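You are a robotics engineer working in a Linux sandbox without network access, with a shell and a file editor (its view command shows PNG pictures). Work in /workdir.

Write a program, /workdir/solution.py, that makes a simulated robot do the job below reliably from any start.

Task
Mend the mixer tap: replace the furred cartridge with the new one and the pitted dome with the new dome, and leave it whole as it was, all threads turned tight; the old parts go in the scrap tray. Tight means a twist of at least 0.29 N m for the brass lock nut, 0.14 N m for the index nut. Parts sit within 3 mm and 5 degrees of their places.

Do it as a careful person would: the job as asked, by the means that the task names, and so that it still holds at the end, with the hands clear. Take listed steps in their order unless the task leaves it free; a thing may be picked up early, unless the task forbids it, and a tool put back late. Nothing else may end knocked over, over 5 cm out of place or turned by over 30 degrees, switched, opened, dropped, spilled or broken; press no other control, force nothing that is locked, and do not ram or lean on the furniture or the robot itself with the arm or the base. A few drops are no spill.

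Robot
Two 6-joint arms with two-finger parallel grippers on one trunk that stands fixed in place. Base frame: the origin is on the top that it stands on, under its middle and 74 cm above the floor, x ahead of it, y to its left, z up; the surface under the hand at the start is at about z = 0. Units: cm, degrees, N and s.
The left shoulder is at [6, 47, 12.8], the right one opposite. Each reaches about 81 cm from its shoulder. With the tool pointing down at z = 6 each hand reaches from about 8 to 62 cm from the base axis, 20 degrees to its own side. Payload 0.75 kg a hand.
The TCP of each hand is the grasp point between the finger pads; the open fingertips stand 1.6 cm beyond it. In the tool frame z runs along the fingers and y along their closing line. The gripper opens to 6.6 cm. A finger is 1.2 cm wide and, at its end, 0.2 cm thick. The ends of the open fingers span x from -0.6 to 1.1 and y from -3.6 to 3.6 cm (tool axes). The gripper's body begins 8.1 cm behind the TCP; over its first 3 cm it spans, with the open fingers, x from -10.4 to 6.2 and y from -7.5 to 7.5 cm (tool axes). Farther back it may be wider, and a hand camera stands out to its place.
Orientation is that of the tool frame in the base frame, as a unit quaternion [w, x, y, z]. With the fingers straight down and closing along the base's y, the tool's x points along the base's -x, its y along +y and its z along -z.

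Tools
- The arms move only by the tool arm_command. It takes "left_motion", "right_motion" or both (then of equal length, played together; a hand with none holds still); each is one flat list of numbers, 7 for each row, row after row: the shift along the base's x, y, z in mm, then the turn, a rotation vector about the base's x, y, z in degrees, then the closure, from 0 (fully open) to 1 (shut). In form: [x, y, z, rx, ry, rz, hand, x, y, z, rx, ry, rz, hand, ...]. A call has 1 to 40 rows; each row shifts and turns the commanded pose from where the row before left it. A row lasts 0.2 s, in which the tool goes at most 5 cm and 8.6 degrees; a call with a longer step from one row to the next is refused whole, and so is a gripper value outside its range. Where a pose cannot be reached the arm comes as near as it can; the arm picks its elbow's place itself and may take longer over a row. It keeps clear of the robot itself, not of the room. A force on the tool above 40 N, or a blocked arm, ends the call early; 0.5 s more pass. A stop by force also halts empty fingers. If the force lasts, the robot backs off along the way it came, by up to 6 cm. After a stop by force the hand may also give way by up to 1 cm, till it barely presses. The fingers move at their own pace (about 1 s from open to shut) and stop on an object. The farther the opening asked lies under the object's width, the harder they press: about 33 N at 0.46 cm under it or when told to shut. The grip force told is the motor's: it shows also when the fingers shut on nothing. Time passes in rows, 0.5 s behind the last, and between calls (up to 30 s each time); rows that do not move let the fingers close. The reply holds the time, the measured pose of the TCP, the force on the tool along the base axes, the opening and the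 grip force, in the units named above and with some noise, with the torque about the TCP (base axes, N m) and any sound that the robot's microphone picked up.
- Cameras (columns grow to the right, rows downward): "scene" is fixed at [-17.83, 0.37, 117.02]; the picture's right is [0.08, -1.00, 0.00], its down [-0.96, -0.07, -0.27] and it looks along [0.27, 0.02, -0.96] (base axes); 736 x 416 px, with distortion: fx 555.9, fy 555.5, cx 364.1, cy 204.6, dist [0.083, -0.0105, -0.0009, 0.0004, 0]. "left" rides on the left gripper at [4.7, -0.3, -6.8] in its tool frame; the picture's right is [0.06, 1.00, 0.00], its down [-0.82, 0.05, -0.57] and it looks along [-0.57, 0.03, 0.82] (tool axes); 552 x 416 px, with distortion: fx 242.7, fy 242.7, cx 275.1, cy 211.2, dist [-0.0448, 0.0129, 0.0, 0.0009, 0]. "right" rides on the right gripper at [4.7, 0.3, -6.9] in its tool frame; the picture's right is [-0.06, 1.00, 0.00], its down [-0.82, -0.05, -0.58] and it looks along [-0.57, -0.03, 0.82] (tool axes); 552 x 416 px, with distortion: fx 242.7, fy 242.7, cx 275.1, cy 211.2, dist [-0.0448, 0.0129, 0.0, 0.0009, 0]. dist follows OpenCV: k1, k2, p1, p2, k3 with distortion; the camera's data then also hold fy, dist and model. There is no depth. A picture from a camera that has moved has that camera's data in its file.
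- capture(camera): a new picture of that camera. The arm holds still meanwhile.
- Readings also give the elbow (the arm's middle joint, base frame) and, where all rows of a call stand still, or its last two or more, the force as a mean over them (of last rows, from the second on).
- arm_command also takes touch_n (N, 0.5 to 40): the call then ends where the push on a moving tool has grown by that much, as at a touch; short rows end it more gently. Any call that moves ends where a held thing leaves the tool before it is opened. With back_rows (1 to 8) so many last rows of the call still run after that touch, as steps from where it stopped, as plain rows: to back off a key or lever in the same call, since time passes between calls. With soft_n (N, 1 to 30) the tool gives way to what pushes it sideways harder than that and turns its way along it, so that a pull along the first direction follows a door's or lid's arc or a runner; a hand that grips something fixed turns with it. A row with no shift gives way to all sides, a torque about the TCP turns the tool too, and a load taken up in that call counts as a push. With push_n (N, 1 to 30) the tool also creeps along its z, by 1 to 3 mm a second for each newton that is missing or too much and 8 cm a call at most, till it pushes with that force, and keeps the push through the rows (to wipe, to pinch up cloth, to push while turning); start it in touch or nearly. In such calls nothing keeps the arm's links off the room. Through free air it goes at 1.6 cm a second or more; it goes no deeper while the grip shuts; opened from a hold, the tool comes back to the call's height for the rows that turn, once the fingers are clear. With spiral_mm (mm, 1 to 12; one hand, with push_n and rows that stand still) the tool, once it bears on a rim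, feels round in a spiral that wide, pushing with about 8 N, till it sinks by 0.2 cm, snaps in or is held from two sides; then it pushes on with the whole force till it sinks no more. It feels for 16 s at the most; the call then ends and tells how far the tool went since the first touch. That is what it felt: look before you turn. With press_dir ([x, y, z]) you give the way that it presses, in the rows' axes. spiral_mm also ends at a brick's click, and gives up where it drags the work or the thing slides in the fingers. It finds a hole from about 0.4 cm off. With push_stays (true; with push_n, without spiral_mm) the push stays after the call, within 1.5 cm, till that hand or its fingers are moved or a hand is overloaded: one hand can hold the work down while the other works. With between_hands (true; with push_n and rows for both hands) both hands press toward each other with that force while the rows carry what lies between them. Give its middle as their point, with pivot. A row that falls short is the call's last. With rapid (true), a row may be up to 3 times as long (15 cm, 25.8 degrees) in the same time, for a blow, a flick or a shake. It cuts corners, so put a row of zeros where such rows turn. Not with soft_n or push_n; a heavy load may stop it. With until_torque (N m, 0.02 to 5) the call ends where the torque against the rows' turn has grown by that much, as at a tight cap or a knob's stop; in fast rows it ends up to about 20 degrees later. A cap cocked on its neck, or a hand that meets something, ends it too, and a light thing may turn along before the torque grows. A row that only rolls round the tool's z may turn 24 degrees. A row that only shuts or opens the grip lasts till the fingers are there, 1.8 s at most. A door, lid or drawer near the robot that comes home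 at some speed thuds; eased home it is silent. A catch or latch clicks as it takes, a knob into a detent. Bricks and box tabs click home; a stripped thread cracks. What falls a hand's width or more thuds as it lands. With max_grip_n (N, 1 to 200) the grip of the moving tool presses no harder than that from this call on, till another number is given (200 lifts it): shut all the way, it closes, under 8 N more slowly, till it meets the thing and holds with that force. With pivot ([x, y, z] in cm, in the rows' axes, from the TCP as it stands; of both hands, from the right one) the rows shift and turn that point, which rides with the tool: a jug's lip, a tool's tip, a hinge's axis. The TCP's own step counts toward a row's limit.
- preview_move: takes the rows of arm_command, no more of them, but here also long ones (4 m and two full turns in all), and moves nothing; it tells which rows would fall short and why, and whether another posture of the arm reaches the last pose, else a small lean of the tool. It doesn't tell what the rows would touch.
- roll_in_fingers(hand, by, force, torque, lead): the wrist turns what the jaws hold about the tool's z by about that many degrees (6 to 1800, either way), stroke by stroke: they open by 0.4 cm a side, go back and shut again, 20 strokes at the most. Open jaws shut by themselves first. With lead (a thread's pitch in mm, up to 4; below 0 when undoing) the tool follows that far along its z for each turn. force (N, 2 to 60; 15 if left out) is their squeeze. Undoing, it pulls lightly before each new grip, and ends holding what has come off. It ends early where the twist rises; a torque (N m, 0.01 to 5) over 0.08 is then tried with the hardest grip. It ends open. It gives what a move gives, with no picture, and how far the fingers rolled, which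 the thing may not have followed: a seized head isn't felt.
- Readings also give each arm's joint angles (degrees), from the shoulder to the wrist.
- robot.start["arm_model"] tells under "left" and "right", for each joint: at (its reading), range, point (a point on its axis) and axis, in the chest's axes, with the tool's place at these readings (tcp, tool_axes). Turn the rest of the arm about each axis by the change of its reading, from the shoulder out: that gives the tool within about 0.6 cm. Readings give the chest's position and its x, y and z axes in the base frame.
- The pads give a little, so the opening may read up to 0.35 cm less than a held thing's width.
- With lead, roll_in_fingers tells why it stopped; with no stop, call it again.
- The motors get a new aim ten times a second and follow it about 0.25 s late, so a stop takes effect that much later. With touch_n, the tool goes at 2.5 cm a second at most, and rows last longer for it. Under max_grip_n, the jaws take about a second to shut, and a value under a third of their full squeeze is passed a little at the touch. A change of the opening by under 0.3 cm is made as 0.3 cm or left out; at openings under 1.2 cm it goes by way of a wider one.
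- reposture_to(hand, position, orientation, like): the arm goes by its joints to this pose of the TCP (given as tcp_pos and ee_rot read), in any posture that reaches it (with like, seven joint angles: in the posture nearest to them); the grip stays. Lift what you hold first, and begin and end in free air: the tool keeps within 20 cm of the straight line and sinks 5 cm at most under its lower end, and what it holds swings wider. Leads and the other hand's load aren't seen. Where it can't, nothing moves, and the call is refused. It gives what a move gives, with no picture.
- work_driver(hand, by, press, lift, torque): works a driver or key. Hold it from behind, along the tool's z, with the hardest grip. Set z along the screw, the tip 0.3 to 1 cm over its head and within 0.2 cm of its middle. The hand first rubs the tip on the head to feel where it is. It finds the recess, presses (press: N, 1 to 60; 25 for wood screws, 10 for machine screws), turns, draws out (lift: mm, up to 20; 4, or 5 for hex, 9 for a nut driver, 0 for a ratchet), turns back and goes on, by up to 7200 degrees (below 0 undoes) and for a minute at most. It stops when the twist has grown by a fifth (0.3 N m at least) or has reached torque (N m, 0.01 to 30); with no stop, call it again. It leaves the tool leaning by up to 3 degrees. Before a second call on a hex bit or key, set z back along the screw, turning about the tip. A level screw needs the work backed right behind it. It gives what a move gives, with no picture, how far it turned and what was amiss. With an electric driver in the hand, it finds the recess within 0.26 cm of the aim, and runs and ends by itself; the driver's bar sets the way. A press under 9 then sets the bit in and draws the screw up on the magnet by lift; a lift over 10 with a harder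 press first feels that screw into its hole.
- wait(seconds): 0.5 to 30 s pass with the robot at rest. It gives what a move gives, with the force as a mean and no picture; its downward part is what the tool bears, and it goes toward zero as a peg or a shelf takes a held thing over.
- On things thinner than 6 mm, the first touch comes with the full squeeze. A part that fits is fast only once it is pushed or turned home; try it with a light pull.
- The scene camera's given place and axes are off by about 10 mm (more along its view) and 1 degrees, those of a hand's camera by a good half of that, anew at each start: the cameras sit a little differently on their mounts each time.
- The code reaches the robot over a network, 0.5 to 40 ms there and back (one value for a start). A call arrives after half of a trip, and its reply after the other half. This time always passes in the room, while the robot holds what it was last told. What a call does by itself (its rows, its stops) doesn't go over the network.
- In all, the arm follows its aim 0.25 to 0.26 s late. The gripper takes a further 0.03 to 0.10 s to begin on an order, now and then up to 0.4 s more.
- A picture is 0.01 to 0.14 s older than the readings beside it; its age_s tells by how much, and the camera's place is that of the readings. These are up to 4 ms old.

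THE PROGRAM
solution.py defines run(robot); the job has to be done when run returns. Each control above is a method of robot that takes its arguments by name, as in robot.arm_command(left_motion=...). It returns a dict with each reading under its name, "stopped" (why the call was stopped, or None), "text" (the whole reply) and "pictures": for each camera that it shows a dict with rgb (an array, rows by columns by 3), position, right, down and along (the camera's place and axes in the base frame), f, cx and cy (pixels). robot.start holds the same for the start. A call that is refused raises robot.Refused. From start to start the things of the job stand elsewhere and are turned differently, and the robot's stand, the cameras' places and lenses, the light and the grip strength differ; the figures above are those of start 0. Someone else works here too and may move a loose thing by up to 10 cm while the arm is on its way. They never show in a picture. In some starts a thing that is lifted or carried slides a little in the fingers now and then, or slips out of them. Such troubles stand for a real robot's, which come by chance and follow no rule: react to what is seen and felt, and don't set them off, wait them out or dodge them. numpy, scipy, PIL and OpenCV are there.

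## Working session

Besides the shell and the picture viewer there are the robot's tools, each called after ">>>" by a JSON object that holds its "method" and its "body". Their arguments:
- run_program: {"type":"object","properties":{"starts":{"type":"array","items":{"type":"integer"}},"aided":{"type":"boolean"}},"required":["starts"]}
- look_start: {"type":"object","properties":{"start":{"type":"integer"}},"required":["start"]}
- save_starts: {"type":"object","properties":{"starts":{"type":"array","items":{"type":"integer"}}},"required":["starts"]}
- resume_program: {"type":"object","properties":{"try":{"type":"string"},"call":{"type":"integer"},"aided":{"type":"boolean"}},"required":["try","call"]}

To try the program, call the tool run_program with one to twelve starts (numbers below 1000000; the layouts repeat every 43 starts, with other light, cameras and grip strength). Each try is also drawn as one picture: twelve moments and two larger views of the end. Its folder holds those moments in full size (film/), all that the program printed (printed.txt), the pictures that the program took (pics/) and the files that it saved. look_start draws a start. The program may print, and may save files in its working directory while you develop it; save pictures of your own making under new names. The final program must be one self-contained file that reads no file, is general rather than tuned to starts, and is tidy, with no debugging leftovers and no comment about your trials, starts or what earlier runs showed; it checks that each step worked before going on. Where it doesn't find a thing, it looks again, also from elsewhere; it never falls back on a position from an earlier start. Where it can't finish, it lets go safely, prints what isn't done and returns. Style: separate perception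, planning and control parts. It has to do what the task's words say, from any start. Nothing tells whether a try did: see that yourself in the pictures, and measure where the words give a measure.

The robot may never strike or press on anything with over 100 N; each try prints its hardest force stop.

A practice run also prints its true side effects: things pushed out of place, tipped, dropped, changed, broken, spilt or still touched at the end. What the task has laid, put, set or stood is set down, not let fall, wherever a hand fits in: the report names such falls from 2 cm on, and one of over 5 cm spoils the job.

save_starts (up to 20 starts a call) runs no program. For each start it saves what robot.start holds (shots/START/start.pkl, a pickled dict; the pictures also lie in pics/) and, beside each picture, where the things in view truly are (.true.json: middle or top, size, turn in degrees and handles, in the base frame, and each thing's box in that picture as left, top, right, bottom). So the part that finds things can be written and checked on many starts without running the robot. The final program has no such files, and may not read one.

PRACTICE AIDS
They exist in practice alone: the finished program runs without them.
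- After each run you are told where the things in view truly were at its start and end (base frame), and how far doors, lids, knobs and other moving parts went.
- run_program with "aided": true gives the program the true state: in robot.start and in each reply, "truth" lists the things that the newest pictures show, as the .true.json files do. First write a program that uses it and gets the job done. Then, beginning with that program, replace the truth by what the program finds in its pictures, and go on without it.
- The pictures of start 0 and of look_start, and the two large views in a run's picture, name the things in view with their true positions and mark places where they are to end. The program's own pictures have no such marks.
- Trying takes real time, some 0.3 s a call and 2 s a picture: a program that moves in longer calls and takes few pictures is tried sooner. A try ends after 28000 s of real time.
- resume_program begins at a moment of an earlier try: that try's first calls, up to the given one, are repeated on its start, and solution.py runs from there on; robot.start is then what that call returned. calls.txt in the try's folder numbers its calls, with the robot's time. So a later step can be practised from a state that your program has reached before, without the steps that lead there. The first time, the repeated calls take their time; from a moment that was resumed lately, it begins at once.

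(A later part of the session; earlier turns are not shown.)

```bash
cd /workdir/dev && cat p2_plan.py
```

```text
# ======================================================================================
# Planning
# ======================================================================================

Grasp = namedtuple("Grasp", "pose room cost")

Thread = namedtuple("Thread", "pitch turns tight")
THREADS = {LOCK_NUT: Thread(0.15, 3.0, 0.29), INDEX_NUT: Thread(0.08, 4.5, 0.14)}

# How a part goes onto the tap: the height at which its foot would catch if it were off centre,
# the height below which it may be let go, and the push that it may take to get there.
Fitting = namedtuple("Fitting", "entry deep force")
FITTINGS = {NEW_CARTRIDGE: Fitting(13.9, 13.65, 22.0), LOCK_NUT: Fitting(15.9, 13.85, 4.0),
            NEW_DOME: Fitting(16.3, 13.3, 5.0), LEVER: Fitting(20.6, 17.7, 10.0), INDEX_NUT: Fitting(20.6, 20.4, 2.0)}

# Pitches of the hand at a fallen part: those from which it can tip the part up, and those that only move it.
TIPPING, MOVING = (50, -40), (0, -1, 20, -20)

# Where the fingertips press on a push fit: the height of a face above its foot, and their opening.
Push = namedtuple("Push", "face opening")
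PUSHES = {NEW_CARTRIDGE: Push(5.2, 2.75), LEVER: Push(2.4, 1.8)}


def column(centre, radius, top, bottom=0.0):
    """Points on the wall of an upright cylinder."""
    ring = np.array([level(a) for a in np.arange(0, 360, min(60.0, 40.0 / radius))]) * radius
    return np.vstack([ring + at_height(centre, z) for z in np.arange(top, bottom, -1.0)])


def slab(pose, xs, ys, top):
    """Points that fill the upper part of a block."""
    sides = [np.linspace(low, high, int(high - low) + 2) for low, high in (xs, ys)]
    return pose.to_world(list(itertools.product(*sides, np.arange(top, max(0, top - 4), -1.5))))


def surface(shape, pose):
    bars = [np.linspace(first, last, 10) for first, last in shape.bars]
    walls = [column((0, 0), r, z, z - 0.1) for r, z, _ in shape.walls[::3]]
    return pose.to_world(np.vstack([ring[::3] for ring, _, _ in shape.rings] + walls + bars))


class Bench:
    """What is known of the work place: the tap, the parts, and where the top is bare."""

    TALL, LOW = 29.0, 3.0
    MOST_PROUD = 3.5

    def __init__(self):
        self.tap, self.tray, self.lever_heading = None, None, None
        self.mounted = [OLD_CARTRIDGE, LOCK_NUT, OLD_DOME, LEVER, INDEX_NUT]
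        self.proud = 0.0  # how far the topmost part stands above its seat
        self.loose, self.fallen = {}, set()  # a fallen part may lie any way up
        self.cells = np.stack(np.meshgrid(np.arange(-14.0, 80), np.arange(-72.0, 48), [0.0], indexing="ij"), -1)[:, :, 0]
        self.seen, self.bare, self.white = (np.zeros(self.cells.shape[:2], bool) for _ in range(3))
        self.taken_spots = []

    def note(self, view):
        near = np.linalg.norm(self.cells - view.camera.p, axis=2) < 3.2 * view.camera.p[2]
        self.seen |= near & (view.sees(self.cells) > 0.9)
        self.bare |= near & (view.shows("wood", self.cells) > 0.6)
        self.white |= near & (view.shows("white", self.cells) > 0.5)

    def seat(self, part, axis=None):
        return standing(at_height(self.tap.p if axis is None else axis, part.seat), self.lever_heading)

    def put_on(self, part, foot):
        self.mounted.append(part)
        self.proud = float(np.clip(foot - part.seat, 0.0, self.MOST_PROUD))

    def take_off(self, part):
        self.mounted.remove(part)
        self.proud = 0.0

    def lose(self, part, point):
        self.loose[part] = standing(self.ground(point))
        self.fallen.add(part)

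    @property
    def top(self):
        tops = [part.seat + part.shape.height + (1.0 if part is LEVER else 0.0) for part in self.mounted]
        return max([TAP_BODY.height] + tops) + self.proud

    def fixtures(self):
        spout = self.tap @ standing((0, 0, 0), SPOUT_HEADING)
        pole = [column(MAST_PLACE - [0.36 * (z - 8), 0, 0], 2.3, z, z - 1) for z in range(11, 50)]
        return np.vstack([
            slab(self.tap, BOARD_HALF[0] * np.array([-1, 1]), BOARD_HALF[1] * np.array([-1, 1]), BOARD_HEIGHT),
            slab(self.tap, (4.5, 12), (-4.5, 4.5), 1.5), slab(spout, (0, 12.3), (-1.7, 1.7), 11.0), surface(TAP_BODY, self.tap),
            column(MAST_PLACE, 5.1, 4.2), column(MAST_PLACE, 4.4, 6.5, 4), column(MAST_PLACE, 3.3, 10.5, 6), *pole])

    def things(self, without=None):
        points = [self.fixtures()]
        points += [surface(part.shape, self.seat(part)) for part in self.mounted if part is not without]
        points += [surface(part.shape, pose) for part, pose in self.loose.items() if part is not without]
        if self.tray is not None:
            side = np.linspace(-TRAY_HALF, TRAY_HALF, 18)
            points += [(self.tray @ standing((0, 0, 0), yaw)).to_world([(TRAY_HALF, y, TRAY_RIM) for y in side])
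                       for yaw in (0, 90, 180, 270)]
        return np.vstack(points)

    def clutter(self, wary=False):
        """Points on whatever else covers the top: large white things count as tall, the rest as low unless `wary`."""
        known = cKDTree(self.things()[:, :2]).query(self.cells[..., :2])[0] < 2.2
        covered = (self.seen & ~self.bare & ~known & ~self.in_tray(self.cells)).astype(np.uint8)
        white = cv2.morphologyEx(covered * self.white, cv2.MORPH_CLOSE, np.ones((5, 5), np.uint8))
        tall = cv2.morphologyEx(white, cv2.MORPH_OPEN, np.ones((7, 7), np.uint8))
        rim = (tall > 0) & (cv2.erode(tall, None, borderValue=1) == 0)
        low = cv2.morphologyEx(covered, cv2.MORPH_OPEN, np.ones((2, 2), np.uint8))
        return np.vstack([*[self.cells[low > 0] + UP * z for z in np.arange(self.LOW, 19 if wary else 4, 3.0)],
                          *[self.cells[rim] + UP * z for z in np.arange(self.TALL, 2, -2.0)],
                          self.cells[::2, ::2][tall[::2, ::2] > 0] + UP * self.TALL])

    def obstacles(self, without=None, wary=False):
        return np.vstack([self.things(without), self.clutter(wary)]) if self.tap else np.zeros((0, 3))

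    def in_tray(self, points, margin=0.0):
        if self.tray is None:
            return np.zeros(np.shape(points)[:-1], bool)
        return np.abs(self.tray.to_local(points)[..., :2]).max(-1) < TRAY_HALF - margin

    def ground(self, point):
        """The point of the top, or of the tray's floor, below this one."""
        return at_height(point, TRAY_FLOOR if self.in_tray(point) else 0.0)

    def vacant(self, part, shoulder):
        """The cells of the top and of the tray, within reach, on which nothing but this part is known to be."""
        cells = self.cells[self.bare | self.in_tray(self.cells)]
        room = cKDTree(self.obstacles(part)[:, :2]).query(cells[:, :2])[0]
        return cells[(room > 1.2) & (np.linalg.norm((cells - shoulder)[:, :2], axis=1) < 60)]

    def parking_spot(self, part, shoulder):
        """A roomy bare spot within easy reach, as the pose that the part is to have there."""
        points = np.vstack([self.obstacles(part), self.cells[~self.bare], *self.taken_spots])
        heights = np.minimum(points[:, 2], 12.0)
        trees = [(cKDTree(points[heights >= z][:, :2]), 0.3 * z) for z in (0, 4, 10)]
        spots = self.cells[self.bare]
        reach = np.linalg.norm((spots - shoulder)[:, :2], axis=1)
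        spots = spots[(reach > 25) & (reach < 45) & (spots[:, 0] > shoulder[0]) & ~self.in_tray(spots)]
        options = []
        for turned in (0, 40, -40, 80, -80) if len(part.shape.bars) else (0,):
            yaws = np.arctan2(*(spots - shoulder).T[1::-1]) + np.radians(turned)
            ends = spots + np.c_[np.cos(yaws), np.sin(yaws), 0 * yaws] * (6.0 if len(part.shape.bars) else 0.0)
            room = np.min([tree.query(places[:, :2])[0] - extra for tree, extra in trees for places in (spots, ends)], 0)
            merit = np.minimum(room, 9.0) - 0.06 * np.linalg.norm(spots - self.tap.p, axis=1) - 0.005 * abs(turned)
            options += [(merit[k], room[k], spots[k], np.degrees(yaws[k])) for k in np.argsort(merit)[-1:]]
        _, room, spot, yaw = max(options, key=lambda option: option[0], default=(0, 0, None, 0))
        return standing(spot, yaw) if room > part.shape.radius + 1.5 else None

    def tray_spot(self, part):
        """The corner of the tray that is farthest from what lies in it."""
        inset = TRAY_HALF - part.shape.radius - 1.3
        corners = self.tray.to_world([(x, y, TRAY_FLOOR) for x in (inset, -inset) for y in (inset, -inset)])
        others = [pose.p for other, pose in self.loose.items() if other is not part and self.in_tray(pose.p)]
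        return max(corners, key=lambda corner: np.linalg.norm(corner - (others or [self.tap.p]), axis=1).min())


def clearance(model, q, opening, obstacles):
    """The least distance from the hand and the arm at these joint readings to the obstacles and the top."""
    tool, joints, _ = model.chain.links(q + model.offsets)
    half = opening / 2
    boxes = np.array([[-0.6, 1.1, half, half + 0.6, 0.6, 1.6], [-1.1, 1.4, half, half + 1.3, -1.0, 0.6],
                      [-1.9, 2.0, half, half + 2.3, -3.2, -1.0], [-2.9, 2.9, half, half + 2.7, -7.8, -3.2],
                      [-2.5, 2.5, 0, 7.6, -11.0, -7.7], [3.0, 6.3, 0, 1.4, -10.5, -7.0],
                      [-11.5, -3.0, 0, 2.7, -14.5, -9.3], [-3.6, 3.6, 0, 3.6, -24.0, -8.5]])
    local = tool.to_local(obstacles)
    local = local[np.abs(local + [0, 0, 10]).max(1) < 18]
    local[:, 1] = np.abs(local[:, 1])
    outside = np.maximum(boxes[:, None, 0::2] - local, local - boxes[:, None, 1::2])
    room = (np.linalg.norm(np.maximum(outside, 0), axis=2) + np.minimum(outside.max(2), 0)).min(initial=10.0)
    body = [corner for x0, x1, _, y, z0, z1 in boxes[4:] for corner in itertools.product((x0, x1), (-y, y), (z0, z1))]
    room = min(room, tool.to_world(body)[:, 2].min())
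    high = obstacles[obstacles[:, 2] > 8]
    for first, last in ((joints[1], joints[2]), (joints[2], joints[4])):
        share = np.clip((high - first) @ (last - first) / np.sum((last - first) ** 2), 0, 1)
        room = min(room, np.linalg.norm(high - first - share[:, None] * (last - first), axis=1).min(initial=14.0) - 4.0)
    return room


def choose_grasp(model, obstacles, poses, opening, rise):
    """The roomiest, plainest of these poses of the hand from which it can rise by so much; or None."""
    def fuss(pose):
        slant = np.degrees(np.arccos(min(-pose.R[2, 2], 1.0)))
        return 0.025 * slant + 0.002 * abs(wrap(yaw_of(pose) - heading(pose.p - model.chain.shoulder)))

    best = None
    for pose in sorted(poses, key=fuss):
        if best and best.cost < fuss(pose) - 2.5:
            break
        q = model.joints_for(pose)
        if q is None or abs(q[5]) > 165 or model.joints_for(pose.shifted(UP * rise)) is None:
            continue
        room = clearance(model, q, opening, obstacles)
        cost = fuss(pose) - min(room, 2.5) + 2 * max(0.0, 1.2 - room)
        if best is None or cost < best.cost:
            best = Grasp(pose, room, cost)
    return best


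def fallen_grasp(model, obstacles, part, place, pitches):
    """A free grasp, at one of these pitches, of a part that lies on its side or upside down; or None.

    Fingers that slant toward the part's foot can tip it up by a quarter turn."""
    axis = place.R[:, 2]
    contact = place.to_world(UP * (part.grip - 1.0))
    contact[2] = max(contact[2], 1.25)
    yaws = [heading(-axis)] if abs(axis[2]) < 0.5 else range(0, 360, 15)
    poses = [hand_pose(contact, yaw + (180 if pitch < 0 else 0), pitch) @ Pose(np.array([-0.25, 0, -1]), np.eye(3))
             for yaw in yaws for pitch in pitches]
    grasp = choose_grasp(model, obstacles, poses, part.opening, 5.0)
    return grasp if grasp and grasp.room > 0.2 else None


def upright_pitch(hold):
    """The pitch of the hand at which a part that it holds this way stands upright."""
    return float(np.degrees(np.arctan2(-hold.R[0, 2], -hold.R[2, 2])))


def resting_poses(part, hold, spot, yaws):
    """Poses of a held part on `spot`, as nearly upright as the hand can bring it."""
    tip = min((0, 90, -90, 180), key=lambda angle: max(abs(wrap(upright_pitch(hold) + angle - 7)), 55))
    return [resting(part.shape, spot, turn(UP * yaw) @ turn(-hold.R[1] * tip)) for yaw in yaws]


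def leaning_grasp(model, part, place):
    """A grasp of a leaning part whose fingers close square to its axis, along a line as level as can be."""
    contact = place.to_world(UP * (part.grip - 1.0))
    angles = range(55, 126, 5) if part is LEVER else range(0, 180, 5)
    across = min((place.R @ level(angle) for angle in angles), key=lambda line: abs(line[2]))
    for share, closing in itertools.product((1.0, 0.5, 0.0), (across, -across)):
        down = -share * place.R[:, 2] - (1 - share) * UP
        down = unit(down - closing * (down @ closing))
        grasp = Pose(contact - down, np.c_[np.cross(closing, down), closing, down])
        if all(model.joints_for(grasp.shifted(UP * rise)) is not None for rise in (0.0, 3.0)):
            return grasp
    raise Trouble(f"the fingers can't get at the {part.name}")


def viewpoint(model, obstacles, target, yaw, slant, height, aside):
    """A free pose at this height or above whose camera sees `target` over the fingers, `aside` cm off the middle."""
    sides = sorted({aside, -aside}, key=lambda side: np.linalg.norm(target + level(yaw + 90) * side - model.chain.shoulder))
    pitches = sorted(range(0, 46, 5), key=lambda pitch: abs(pitch - slant))
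    for extra, pitch, side in itertools.product((0, 5, 10, 15), pitches, sides):
        pose = hand_pose(at_height(target, height + extra), yaw, pitch)
        camera = (pose @ model.mount()).p
        ahead = (camera[2] - target[2]) * np.tan(np.radians(pitch + 13)) - (pose.p - camera) @ level(yaw)
        pose = pose.shifted(level(yaw + 90) * side - level(yaw) * ahead)
        q = model.joints_for(pose)
        if q is not None and np.linalg.norm((pose.p - model.chain.shoulder)[:2]) > 14 \
                and clearance(model, q, MAX_OPENING, obstacles) > 2:
            return pose
    return None


def survey_poses(model):
    """High poses whose pictures cover the top around the arm: first the far part, then the near one."""
    shoulder = at_height(model.chain.shoulder, 0)
    inward = -np.sign(shoulder[1])
    stations = [(30, 30, 35), (30, 60, 35), (30, 90, 35), (30, 95, 0), (30, 60, 0), (18, 70, 0), (18, 25, 0),
                (30, 25, 0), (30, -10, 0)]
    return [hand_pose(shoulder + level(inward * swing) * reach + UP * 35, inward * swing, pitch)
            for reach, swing, pitch in stations]


def rest_pose(model):
    return hand_pose(at_height(model.chain.shoulder, 36) + level(0) * 24, 0)


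def crossing(model, q, goal, height, opening, obstacles):
    """The two poses above the start and the goal between which the hand crosses, as low as is safe; or None."""
    start, best = model.tool(q), (-np.inf, None)
    for extra in (0, 4, 8, 12):
        z = max(height + extra, min(start.p[2], 36.0), goal.p[2])
        vias = [model.reaching(Pose(at_height(pose.p, z), pose.R)) for pose in (start, goal)]
        path = model.line(model.joints_for(vias[0]), vias[1], 2.5) if all(vias) else None
        if path is not None:
            room = min(clearance(model, joints, opening, obstacles) for joints in path) if len(obstacles) else 10.0
            if room > best[0] + 0.3:
                best = (room, vias)
            if room > 1.2:
                break
    return best[1]


def route(model, q, goal, *conditions):
    """The poses to pass on the way to `goal`: straight across, or else by way of the rest pose; or None."""
    vias = crossing(model, q, goal, *conditions)
    if vias:
        return vias
    first = crossing(model, q, rest_pose(model), *conditions)
    second = first and crossing(model, model.joints_for(first[1]), goal, *conditions)
    return second and first + second
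```

```bash
cd /workdir/dev && cat p3_arm.py
```

```text
# ======================================================================================
# Control
# ======================================================================================


class Arm:
    """Moves one arm in the calibrated frame.

    A joint follows its aim only outside a window of friction and sag. The arm keeps track of
    the aim, learns the edges of each window, and aims past the goal by the edge it moves on.
    """

    WINDOWS = [[-0.3, -1.7, -1.1, -0.12, -0.25, -0.4], [0.25, -0.5, 0.1, 0.12, 0.1, 0.35]]
    GIVE = np.array([0.18, 0.18, 0.17, 2.0, 2.0, 2.0])  # degrees for each N m
    ROWS_PER_CALL = 40

    def __init__(self, robot, side, model):
        self.robot, self.side, self.model, self.chain = robot, side, model, model.chain
        self.edges = np.array(self.WINDOWS)
        self.held, self.heard = None, []
        self._read(robot.start)
        self.closure = float(np.clip(1 - self.width / MAX_OPENING, 0, 1))
        self.aim, self.anchored = self.q + self.edges.mean(0), False

    # --- readings ---

    def _read(self, reply):
        self.heard += [sound for line in reply["text"].splitlines() if line.startswith("heard:")
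                       for sound in line[6:].replace(",", " ").split()]
        self.q = self.chain.joints_in(reply)
        self.width = reply[self.side + "_grip_width"]
        self.force = np.array(reply[self.side + "_wrist_force"])
        self.torque = np.array(reply[self.side + "_wrist_torque"])

    @property
    def pose(self):
        return self.model.tool(self.q)

    @property
    def twist(self):
        """The torque that the hand exerts about its own axis, joint friction included."""
        return float(-self.torque @ self.chain.forward(self.q).R[:, 2])

    def steady_twist(self):
        readings = [self.twist]
        for _ in range(2):
            self.rest(1)
            readings.append(self.twist)
        return float(np.mean(readings))

    def _call(self, name, **arguments):
        """Returns False where the robot ended the call early and dropped its aim."""
        try:
            reply = getattr(self.robot, name)(**arguments)
        except self.robot.Refused as refusal:
            self.aim, self.anchored = self.q + self.edges.mean(0), False
            raise Trouble(f"the robot refused a move ({refusal})") from None
        self._read(reply)
        complete = not reply["stopped"] and "commanded pose is now" not in reply["text"]
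        if not complete:
            self.aim, self.anchored = self.q.copy(), False
        if self.held is not None and self.width < self.held - 0.45:
            self.held = None
            raise Trouble("the part left the fingers")
        return complete

    def _send(self, rows, **options):
        for first in range(0, len(rows), self.ROWS_PER_CALL):
            motion = [float(v) for row in rows[first:first + self.ROWS_PER_CALL] for v in (*row, self.closure)]
            if not self._call("arm_command", **{self.side + "_motion": motion}, **options):
                return False
        return True

    def _follow(self, aims, **options):
        """Lead the aim through these joint angles, one row each where the row limits allow."""
        rows, q, pose = [], self.aim, self.chain.forward(self.aim)
        for aim in aims:
            end = self.chain.forward(aim)
            parts = int(max(np.linalg.norm(end.p - pose.p) / 4.5, np.linalg.norm(rotvec_of(end.R @ pose.R.T)) / 8.2)) + 1
            for k in range(1, parts + 1):
                step = self.chain.forward(q + (aim - q) * k / parts)
                rows.append(np.r_[(step.p - pose.p) * 10, rotvec_of(step.R @ pose.R.T)])
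                pose = step
            q = aim
        self.aim = np.array(q)
        return self._send(rows, **options)

    def anchor(self):
        """In free air: give the robot an absolute aim, so that it is known exactly again."""
        self.edges = np.array(self.WINDOWS)
        self.edges[:, 1] += 0.03 * (45 - np.linalg.norm((self.pose.p - self.chain.shoulder)[:2]))
        aim = self.q + self.edges.mean(0)
        aim[2] = max(aim[2], Chain.STRAIGHT_ELBOW)
        pose = self.chain.forward(aim)
        x, y, z, w = Rotation.from_matrix(pose.R).as_quat()
        self.aim, self.anchored = aim, True
        self._call("reposture_to", hand=self.side, position=[float(v) for v in pose.p],
                   orientation=[float(v) for v in (w, x, y, z)], like=[float(v) for v in np.insert(aim * self.chain.signs, 2, 0.0)])

    # --- moves ---

    def travel(self, path, learn=True, **options):
        """Run through these joint readings, each joint aimed on the edge that it moves on."""
        lag, last, aims = self.aim - self.q, self.q, []
        ways = np.zeros(6)
        for q in path:
            moving = np.abs(q - last) > 0.04
            if not aims:
                moving &= np.abs(path[min(2, len(path) - 1)] - last) > 0.07
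            ways = np.where(moving, np.sign(q - last), ways)
            lag = np.where(moving, np.where(ways > 0, self.edges[1], self.edges[0]), lag)
            if not aims:
                aims.append(last + lag)
            last = np.where(moving, q, last)
            aims.append(last + lag)
        before = self.q
        complete = self._follow(aims, **options)
        if complete and learn:
            self._learn(ways, self.q - before)
        return complete

    def _learn(self, ways, moved):
        lag = self.aim - self.q
        for joint in np.flatnonzero(ways):
            side = int(ways[joint] > 0)
            change = np.clip(lag[joint] - self.edges[side, joint], -0.8, 0.8)
            if abs(moved[joint]) > 0.1 or change * ways[joint] > 0:
                self.edges[side, joint] += 0.7 * change
            if abs(moved[joint]) > 4 and joint in (1, 2):
                self.edges[1 - side, joint] += 0.5 * change

    def glide(self, goal, step=3.0, **options):
        """Move the tool to `goal` along a straight line, `step` cm to a row."""
        path = self.model.line(self.q, goal, step)
        if path is None:
            raise Trouble("a pose is out of reach")
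        return self.travel(path, **options)

    def error(self, goal, point=(0, 0, 0)):
        return goal.to_world(point) - self.pose.to_world(point)

    def settle(self, goal, point=(0, 0, 0), within=0.04, tries=8):
        """Bring a point of the tool to where it is at `goal`; the last bit with the wrist alone."""
        for _ in range(tries):
            error = self.error(goal, point)
            lean = np.linalg.norm(rotvec_of(goal.R @ self.pose.R.T)[:2])
            if np.linalg.norm(error[:2]) > max(0.3, within) or abs(error[2]) > 0.25 or lean > 1.2:
                self.glide(goal, step=1.0)
            elif np.linalg.norm(error[:2]) > within:
                self.nudge(error, point)
            else:
                return True
        return np.linalg.norm(self.error(goal, point)[:2]) < 2 * within

    def nudge(self, shift, point=(0, 0, 0)):
        """Shift a point of the tool sideways by a little, with the two light wrist joints."""
        pose, points, axes = self.chain.links(self.q + self.model.offsets)
        jacobian = np.cross(axes[3:5], pose.to_world(point) - points[3:5])[:, :2].T
        q = self.q.copy()
        q[3:5] += np.clip(np.degrees(np.linalg.lstsq(jacobian, shift[:2], rcond=None)[0]), -1.5, 1.5)
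        return self.travel([q])

    def lean(self, goal, force):
        """Aim at `goal` while the tool also presses down with about `force` (below 0: pulls up)."""
        q = self.chain.inverse(goal, self.q + self.model.offsets)
        if q is None:
            raise Trouble("a pose is out of reach")
        pose, points, axes = self.chain.links(q)
        torques = np.cross(axes, (pose.p - points) / 100) @ (-UP * force)
        q -= self.model.offsets
        way = np.clip((q - self.q) / 0.1 + torques / 2, -1, 1)
        lag = self.edges.mean(0) + way * (self.edges[1] - self.edges[0]) / 2
        self.anchored = False
        return self._follow([(self.aim + q + lag + self.GIVE * torques) / 2, q + lag + self.GIVE * torques])

    def slide(self, goal, limit, step=0.3, until=None):
        """Go straight down or up to `goal` with at most `limit` N, or `until` that sound; returns the shortfall."""
        way = np.sign(goal.p[2] - self.pose.p[2])
        force = 0.0
        for _ in range(80):
            z, before = self.pose.p[2], self.q
            left = (goal.p[2] - z) * way
            if left < 0.05 or until in self.heard:
                break
            ahead = min(step, left)
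            self.lean(Pose(at_height(goal.p, z + way * ahead), goal.R), -way * force)
            gone = (self.pose.p[2] - z) * way
            if gone < 0.15 * ahead + 0.01 and (-way * self.force[2] - 3.0 > limit or force > 1.6 * limit):
                break
            if force == 0 and gone > 0.8 * ahead:
                self._learn(np.sign(self.q - before) * (np.abs(self.q - before) > 0.15), self.q - before)
            elif gone > ahead + 0.3:
                force = 0.0
            else:
                force = max(0.0, force + np.clip(3.0 * (1 - gone / ahead), -8.0, 0.25 * limit + 0.5))
        return (goal.p[2] - self.pose.p[2]) * way

    def relax(self):
        """Stop pressing or pulling."""
        self._follow([(self.aim + self.q + self.edges.mean(0)) / 2, self.q + self.edges.mean(0)])

    def press(self, shift, step=0.25):
        """Move the aim itself, which sets the force on whatever the tool bears against."""
        pose, rows = self.chain.forward(self.aim), int(np.linalg.norm(shift) / step) + 1
        aims = [self.aim]
        for k in range(1, rows + 1):
            aims.append(self.chain.inverse(pose.shifted(np.asarray(shift) * k / rows), aims[-1]))
            if aims[-1] is None:
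                raise Trouble("a pose is out of reach")
        self.anchored = False
        return self._follow(aims[1:])

    def roll(self, angle, step=23.5):
        """Turn about the tool's own axis; positive is clockwise as the hand sees it."""
        rows = int(np.ceil(abs(angle) / step))
        axis = self.chain.forward(self.aim).R[:, 2]
        self.aim = self.aim + np.r_[np.zeros(5), angle]
        return self._send([np.r_[0, 0, 0, axis * angle / rows]] * rows)

    def rest(self, rows=3):
        return self._send([np.zeros(6)] * rows)

    def open(self, width=MAX_OPENING):
        self.held, self.closure = None, float(np.clip(1 - width / MAX_OPENING, 0, 1))
        self.rest(1)

    def close(self, force):
        """Shut the fingers on a thing; returns its width."""
        self.held, self.closure = None, 1.0
        self._send([np.zeros(6)], max_grip_n=force)
        return self.width
```

```bash
cd /workdir/dev && cat p4_hand.py
```

```text
class Hand(Arm):
    """An arm with its camera: it looks, carries parts, and works on the tap."""

    GRIP_FORCE = 30.0
    HOVER = 3.5
    STROKE = 235.0
    SURE = 0.28

    def __init__(self, robot, side, bench):
        super().__init__(robot, side, ArmModel(robot.start, side))
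        self.bench, self.calibration = bench, Calibration(self.model)
        self.calibrated = False
        self.part, self.hold = None, None

    # --- looking ---

    def picture(self):
        self.rest(2)
        return self.robot.capture(camera=self.side)["pictures"][self.side]["rgb"]

    def look(self, past_load=True):
        rgb = self.picture()
        covered = finger_shadows(self.model.lens, self.model.mount(), self.width)
        if self.part and past_load:
            points = self.model.mount().to_local(surface(self.part.shape, self.hold) * [1.1, 1.1, 1])
            covered.append(cv2.convexHull(self.model.lens.project(points).astype(np.float32))[:, 0])
        view = View(rgb, self.model.lens, self.model.camera(self.q), covered, self.q)
        if self.calibrated and past_load and view.camera.p[2] > 20:
            self.bench.note(view)
        return view

    def look_at(self, target, turned=0.0, height=None):
        """A picture of `target`, the camera `turned` from outward: from above, or aslant from this height."""
        close = height is not None
        pose = viewpoint(self.model, self.bench.obstacles(wary=close), target, heading(target - self.chain.shoulder) + turned,
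                         20 if close else 0, height or max(self.carry_height, 24.0), 14.0 if self.part else 0.0)
        if pose is None:
            return None
        self.go(pose)
        return self.look()

    def look_round(self, target, turns, height=None):
        return list(filter(None, (self.look_at(target, turned, height) for turned in turns)))

    def measure(self, part, near, reach):
        """The pose of a part that stands on the level of `near`, in a new picture; or None."""
        sightings = find(self.look(), part.shape, near, reach, count=3)
        return sightings[0].pose if sightings and sightings[0].score > self.SURE else None

    def see_on_tap(self, part):
        """The pose of the tap's topmost part, or None. One picture will do only where the part shows
        near its seat and is expected there; else it is seen from three sides."""
        seat, rise, views = self.bench.seat(part, self.tap), Bench.MOST_PROUD + 0.5, []
        for turned in (None, 70, -70):
            if turned is not None:
                self.go(self.over_tap(max(self.pose.p[2], self.bench.top + 2.6), self.outward + turned))
            views.append(self.look())
            if self.bench.proud < 1.0:
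                sighting = find_on_tap(views[-1], part.shape, seat, rise)
                if sighting.score > self.SURE and sighting.pose.p[2] < part.seat + 0.8:
                    return sighting.pose
        sighting = find_leaning(views, part.shape, seat, rise)
        return sighting.pose if sighting.score > self.SURE else None

    def inspect(self):
        """Measure how the held part sits in the fingers; returns whether it shows there."""
        closing = self.pose.R[:, 1]
        ahead = unit(np.cross(closing, UP))
        frame = Pose(self.pose.p, np.c_[ahead, closing, np.cross(ahead, closing)])
        view = self.look(past_load=False)
        view.camera = frame.inverse() @ view.camera
        sighting = find_held(view, self.part.shape, frame.inverse() @ self.pose @ self.hold)
        if sighting.score > self.SURE:
            self.hold = self.pose.inverse() @ frame @ sighting.pose
        return sighting.score > self.SURE

    # --- calibrating ---

    def wake(self):
        """Open the hand at a safe height and find out how its camera sits."""
        self.anchor()
        self.open()
        for pose in survey_poses(self.model)[-2:] + [rest_pose(self.model)]:
            self.glide(pose)
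            if self.calibration.fit_fingers(self.picture(), self.width) > 0.6:
                return
        raise Trouble("the fingers don't show in the hand's camera")

    def _views_of_tap(self, stations):
        views = []
        for back, z, turned, pitch in stations:
            point = at_height(self.tap, z) - level(self.outward) * back
            pose = self.model.reaching(hand_pose(point, self.outward + turned, pitch), Chain.BENT_ELBOW)
            if pose is not None:
                self.go(pose)
                views.append(self.look())
        return views

    def calibrate(self, guess, spread, shape, height):
        """Calibrate the arm on the tap, whose topmost part has this shape; returns the pictures, or None."""
        fit = self.calibration
        fit.marks, self.model.errors[:6] = [], 0.0
        fit.expect_tap(guess, spread, 10.0)
        views = self._views_of_tap([(14, 30, 0, 20), (9, 29, 0, 5), (5, 29, 45, 0), (5, 29, -45, 0)])
        fit.fit_tap(views, shape, height, reach=6.0, screws=0)
        if len(fit.marks) < 2:
            return None
        if LEVER in self.bench.mounted and self.bench.tap is None:
            lever = spin(views, LEVER.shape, standing(at_height(self.tap, LEVER.seat)))
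            fit.expect_tap(standing(self.tap, heading(lever.R[:, 0]) - SPOUT_HEADING), spread, 10.0)
        fit.fit_tap(views, shape, height, reach=2.0, screws=14)
        fit.fit_tap(views, shape, height, reach=1.5, screws=6)
        views += self._views_of_tap([(1, 25, -110, 0), (0, 25, -55, 0), (0, 25, 0, 0), (0, 25, 55, 0), (1, 25, 110, 0),
                                     (12, 24.5, 0, 25)])
        for reach, screws in ((1.5, 9), (0.8, 3)):
            fit.fit_tap(views, shape, height, reach, screws)
        self.calibrated = fit.quality() >= 14
        return views if self.calibrated else None

    @property
    def tap(self):
        """The foot of the tap's axis, as this hand has measured it."""
        return self.calibration.tap_pose().p

    @property
    def outward(self):
        """The heading from the shoulder to the tap."""
        return heading(self.tap - self.chain.shoulder)

    # --- moving about ---

    @property
    def foot(self):
        """The held part's foot."""
        return self.pose.to_world(self.hold.p)

    @property
    def carry_height(self):
        return self.bench.top + 1.6 + (np.linalg.norm(self.hold.p) if self.part else 1.6)

    def go(self, goal):
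        """Rise, cross and come down to `goal`."""
        vias = route(self.model, self.q, goal, self.carry_height, self.width, self.bench.obstacles())
        if vias is None:
            raise Trouble("a pose is out of reach")
        for pose, step in ((vias[0], 2.0), *((via, 3.0) for via in vias[1:]), (goal, 1.5)):
            if self.astray(pose) and not self.glide(pose, step):
                raise Trouble("the arm was stopped on its way")
            if not self.anchored:
                self.anchor()

    def astray(self, pose):
        return np.linalg.norm(self.error(pose)) > 0.4 or np.linalg.norm(rotvec_of(pose.R @ self.pose.R.T)) > 2

    def retreat(self):
        if not self.anchored and self.pose.p[2] > self.carry_height:
            self.anchor()
        self.go(rest_pose(self.model))

    def placing(self, place, rise=0.0):
        """The pose of the hand at which the held part is so far above `place`."""
        return place.shifted(UP * rise) @ self.hold.inverse()

    # --- picking up and setting down ---

    def grip(self, part, place, grasp):
        """Come down on the part at `place`, aiming by the camera if it stands, and shut the fingers."""
        self.open(part.opening)
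        self.go(self.hover_over(grasp))
        floor = place.p[2]
        for _ in range(0 if leans(place) else 3):
            seen = self.measure(part, Pose(at_height(place.p, floor), place.R), 3.0)
            if seen is None or np.linalg.norm((seen.p - place.p)[:2]) > 1.8:
                raise Trouble(f"the {part.name} is not where it was")
            shift, place = seen.p - place.p, seen
            grasp = grasp.shifted(shift)
            if np.linalg.norm(shift[:2]) < 0.25:
                break
            self.settle(self.hover_over(grasp), within=0.08)
        self._come_down_and_shut(part, place, grasp)

    def grip_on_tap(self, part, yaw):
        """Grip the tap's topmost part, with this yaw unless it leans; returns its pose, or None if it isn't there."""
        self.open(part.opening)
        self.go(self.over_tap(max(part.seat + part.grip + 3.0, self.bench.top + 2.0), yaw))
        place = self.see_on_tap(part)
        if place is None:
            return None
        if leans(place):
            grasp = leaning_grasp(self.model, part, place)
        else:
            rise = place.p[2] - part.seat
            grasp = self.on_axis(part.seat + part.grip + (rise if rise > 0.25 else 0.0), yaw)
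            place = standing(grasp.p - UP * part.grip, heading(place.R[:, 0]))
        if np.linalg.norm(rotvec_of(grasp.R @ self.pose.R.T)) > 10:
            self.go(self.hover_over(grasp))
        self._come_down_and_shut(part, place, grasp)
        return place

    def _come_down_and_shut(self, part, place, grasp):
        self.settle(self.hover_over(grasp), within=0.08)
        if self.slide(grasp, 4.0, step=0.7) > 0.5:
            raise Trouble(f"something is in the way of the fingers at the {part.name}")
        self.settle(grasp, within=0.06)
        self.shut_on(part)
        self.hold = self.pose.inverse() @ place

    def hover_over(self, grasp):
        poses = [grasp.shifted(UP * rise) for rise in (self.HOVER, 3.0, 2.5, 2.0)]
        return next((pose for pose in poses if self.model.joints_for(pose) is not None), poses[-1])

    def shut_on(self, part):
        if abs(self.close(self.GRIP_FORCE) - part.width) > 0.3:
            raise Trouble(f"the fingers don't hold the {part.name}")
        self.held = self.width

    def carry(self, part):
        """The gripped part is free: lift it a little and see how it sits."""
        self.part = part
        self.bench.loose.pop(part, None)
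        self.bench.fallen.discard(part)
        if part in self.bench.mounted:
            self.bench.take_off(part)
            rise = self.bench.top + 0.8 - self.foot[2]
        else:
            rise = 4.0
        self.glide(self.model.reaching(self.pose.shifted(UP * max(rise, 0.3))) or self.pose, step=0.6)
        self.inspect()

    def release(self, width):
        self.relax()
        self.part = None
        self.open(min(width, MAX_OPENING))

    def let_go(self):
        """Lower whatever the fingers hold until it rests, and open them."""
        if self.held:
            self.slide(self.pose.shifted(-UP * (self.foot[2] + 1.0 if self.part else 2.0)), 3.0, step=0.4)
        self.release(max(self.width + 1.2, 4.0))

    def set_down(self, place):
        """Lower the held part until it rests at `place`, let go and see that it stands."""
        part, bench = self.part, self.bench
        self.go(self.placing(place, 3.5))
        self.inspect()
        self.settle(self.placing(place, 1.2), self.hold.p, within=0.12)
        self.slide(self.placing(place, -1.0), 3.0, step=0.2)
        if self.foot[2] - place.p[2] > 1.6:
            raise Trouble(f"the {part.name} meets something before it stands")
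        place = bench.loose[part] = Pose(at_height(self.foot, place.p[2]), place.R)
        bench.fallen.add(part)
        self.release(part.width + 1.2)
        self.glide(self.pose.shifted(UP * self.HOVER), step=0.8)
        if not leans(place):
            seen = self.measure(part, place, 2.0)
            if seen is None:
                raise Trouble(f"the {part.name} doesn't stand where it was put")
            bench.loose[part] = Pose(at_height(seen.p, place.p[2]), seen.R)
            bench.fallen.discard(part)

    # --- working on the tap ---

    def on_axis(self, z, yaw):
        return hand_pose(at_height(self.tap, z), yaw)

    def over_tap(self, z, yaw):
        pose = self.model.reaching(self.on_axis(z, yaw), Chain.BENT_ELBOW)
        if pose is None:
            raise Trouble("the tap is out of reach")
        return pose

    def stroke_yaw(self, way):
        """The yaw from which a full stroke can be turned: `way` is 1 to tighten and -1 to undo."""
        return self.outward + way * self.STROKE / 2

    def rises(self, travel, force):
        """Pull the gripped part straight up; returns whether it comes along by `travel`."""
        return self.slide(self.pose.shifted(UP * travel), force, step=0.35) < 0.3

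    def _grip_again(self, part, z, way):
        """Let go of the nut, turn back for a new stroke and grip it at the height z."""
        self.release(part.width + 1.1)
        goal = self.on_axis(z, self.stroke_yaw(way))
        self.roll(self.model.joints_for(goal)[5] - self.q[5])
        self.settle(goal, within=0.06)
        self.shut_on(part)

    def unscrew(self, part):
        """Undo the gripped nut under a steady light pull, so that it rises as soon as it is free."""
        thread = THREADS[part]
        for stroke in range(1, int(thread.turns * 360 / self.STROKE) + 7):
            free = self.pose.p[2] + 0.25
            self.lean(self.pose.shifted(UP * 0.35), -4.0)
            for _ in range(5):
                if self.pose.p[2] < free:
                    self.roll(-self.STROKE / 5)
            self.press(UP * 0.3)
            if self.pose.p[2] > free and self.rises(0.9, 7.0):
                return
            risen = min(stroke * self.STROKE / 360, thread.turns) * thread.pitch
            self._grip_again(part, part.seat + part.grip + risen, -1)
        raise Trouble(f"the {part.name} doesn't come off its thread")

    def lower_onto_tap(self, attitude):
        """Lower the held part along the tap's axis until it rests, feeling round where it catches."""
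        def over(offset, z):
            return self.placing(Pose(at_height(self.tap + offset, z), attitude))

        fitting = FITTINGS[self.part]
        force = fitting.force if abs(upright_pitch(self.hold)) < 12 else min(fitting.force, 8.0)
        above = over(0, max(fitting.entry, self.bench.top) + 1.3)
        self.go(self.model.reaching(above) or above)
        start = max(fitting.entry, self.bench.top) + 0.5
        offsets = [0, 0] + [level(a) * r for r, step in ((0.15, 90), (0.3, 60)) for a in range(0, 360, step)]
        for offset in offsets:
            if not self.inspect() or self.hold.inverse().p[2] < self.part.grip - 0.7:
                raise Trouble(f"the {self.part.name} doesn't sit right in the fingers")
            for z in sorted({min(start, max(self.foot[2], fitting.entry + 0.5)), fitting.entry + 0.5}, reverse=True):
                if self.model.joints_for(over(offset, z)) is not None:
                    self.settle(over(offset, z), self.hold.p, within=0.04 if z < fitting.entry + 0.6 else 0.15)
            self.slide(over(offset, fitting.entry - 0.8), min(force, 6.0), step=0.2)
            if self.foot[2] < fitting.entry - 0.2:
                self.slide(over(0, self.part.seat - 0.5), force, step=0.3)
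                if self.foot[2] < fitting.deep and np.linalg.norm((self.foot - self.tap)[:2]) < 0.7:
                    return
            self.slide(over(offset, fitting.entry + 0.5), 25.0, step=0.4)
        raise Trouble(f"the {self.part.name} doesn't go onto the tap")

    def _tighten(self, thread, running, step):
        """One stroke. Returns how far it turned and, once the nut is tight, the twist beyond the `running` one."""
        turned, firm = 0.0, []
        while turned < self.STROKE - 1:
            angle = min(3.0 if firm else step, self.STROKE - turned)
            self.roll(angle)
            turned += angle
            if self.twist - np.median(running) < 0.65 * thread.tight:
                firm = []
                running.append(self.twist)
                continue
            firm.append(self.steady_twist() - np.median(running))
            slipping = len(firm) >= 6 and np.mean(firm[-3:]) < np.mean(firm[-6:-3]) + 0.005
            if firm[-1] > 1.6 * thread.tight or (slipping and np.mean(firm[-4:]) > 1.15 * thread.tight):
                return turned, max(firm)
        return turned, None

    def screw_on(self, part):
        """Turn the gripped nut, which rests on its thread, until it is tight; returns the twist it took."""
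        thread, total, running = THREADS[part], 0.0, [0.1] * 3
        while total < (thread.turns + 4) * 360:
            self.lean(self.pose, 1.5)
            early = total + self.STROKE < 0.66 * thread.turns * 360
            turned, twist = self._tighten(thread, running, 40.0 if early else 10.0)
            total += turned
            if twist is not None:
                self.roll(-1.0)
                self.release(part.opening)
                if total < 0.55 * thread.turns * 360:
                    raise Trouble(f"the {part.name} jams on its thread")
                return twist
            self._grip_again(part, part.seat + part.grip + 0.15, 1)
        raise Trouble(f"the {part.name} doesn't get tight")

    def rise_from(self, part):
        """Take the open fingers straight up from the tap's topmost part."""
        self.open(part.opening)
        above = Pose(at_height(self.pose.p, part.seat + self.bench.proud + part.grip + 3.0), self.pose.R)
        self.glide(self.model.reaching(above) or above, step=0.8)

    def push_home(self, part):
        """Press on a face of the tap's topmost part with both fingertips, till it snaps in or goes no farther."""
        near = np.linalg.norm((self.pose.p - self.tap)[:2]) < 3 and abs(self.q[5]) < 150
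        yaw = yaw_of(self.pose) if near else self.outward
        seated = self.on_axis(part.seat + PUSHES[part].face + 1.6, yaw)
        above = seated.shifted(UP * (self.bench.proud + 1.5))
        self.go(above.shifted(UP * 0.5))
        self.open(PUSHES[part].opening)
        self.settle(above, within=0.06)
        self.slide(seated.shifted(-UP * 0.6), 28.0, step=0.25, until="snap")
        self.relax()
        self.glide(self.pose.shifted(UP * 2.0), step=0.8)
        self.bench.proud = 0.0
```

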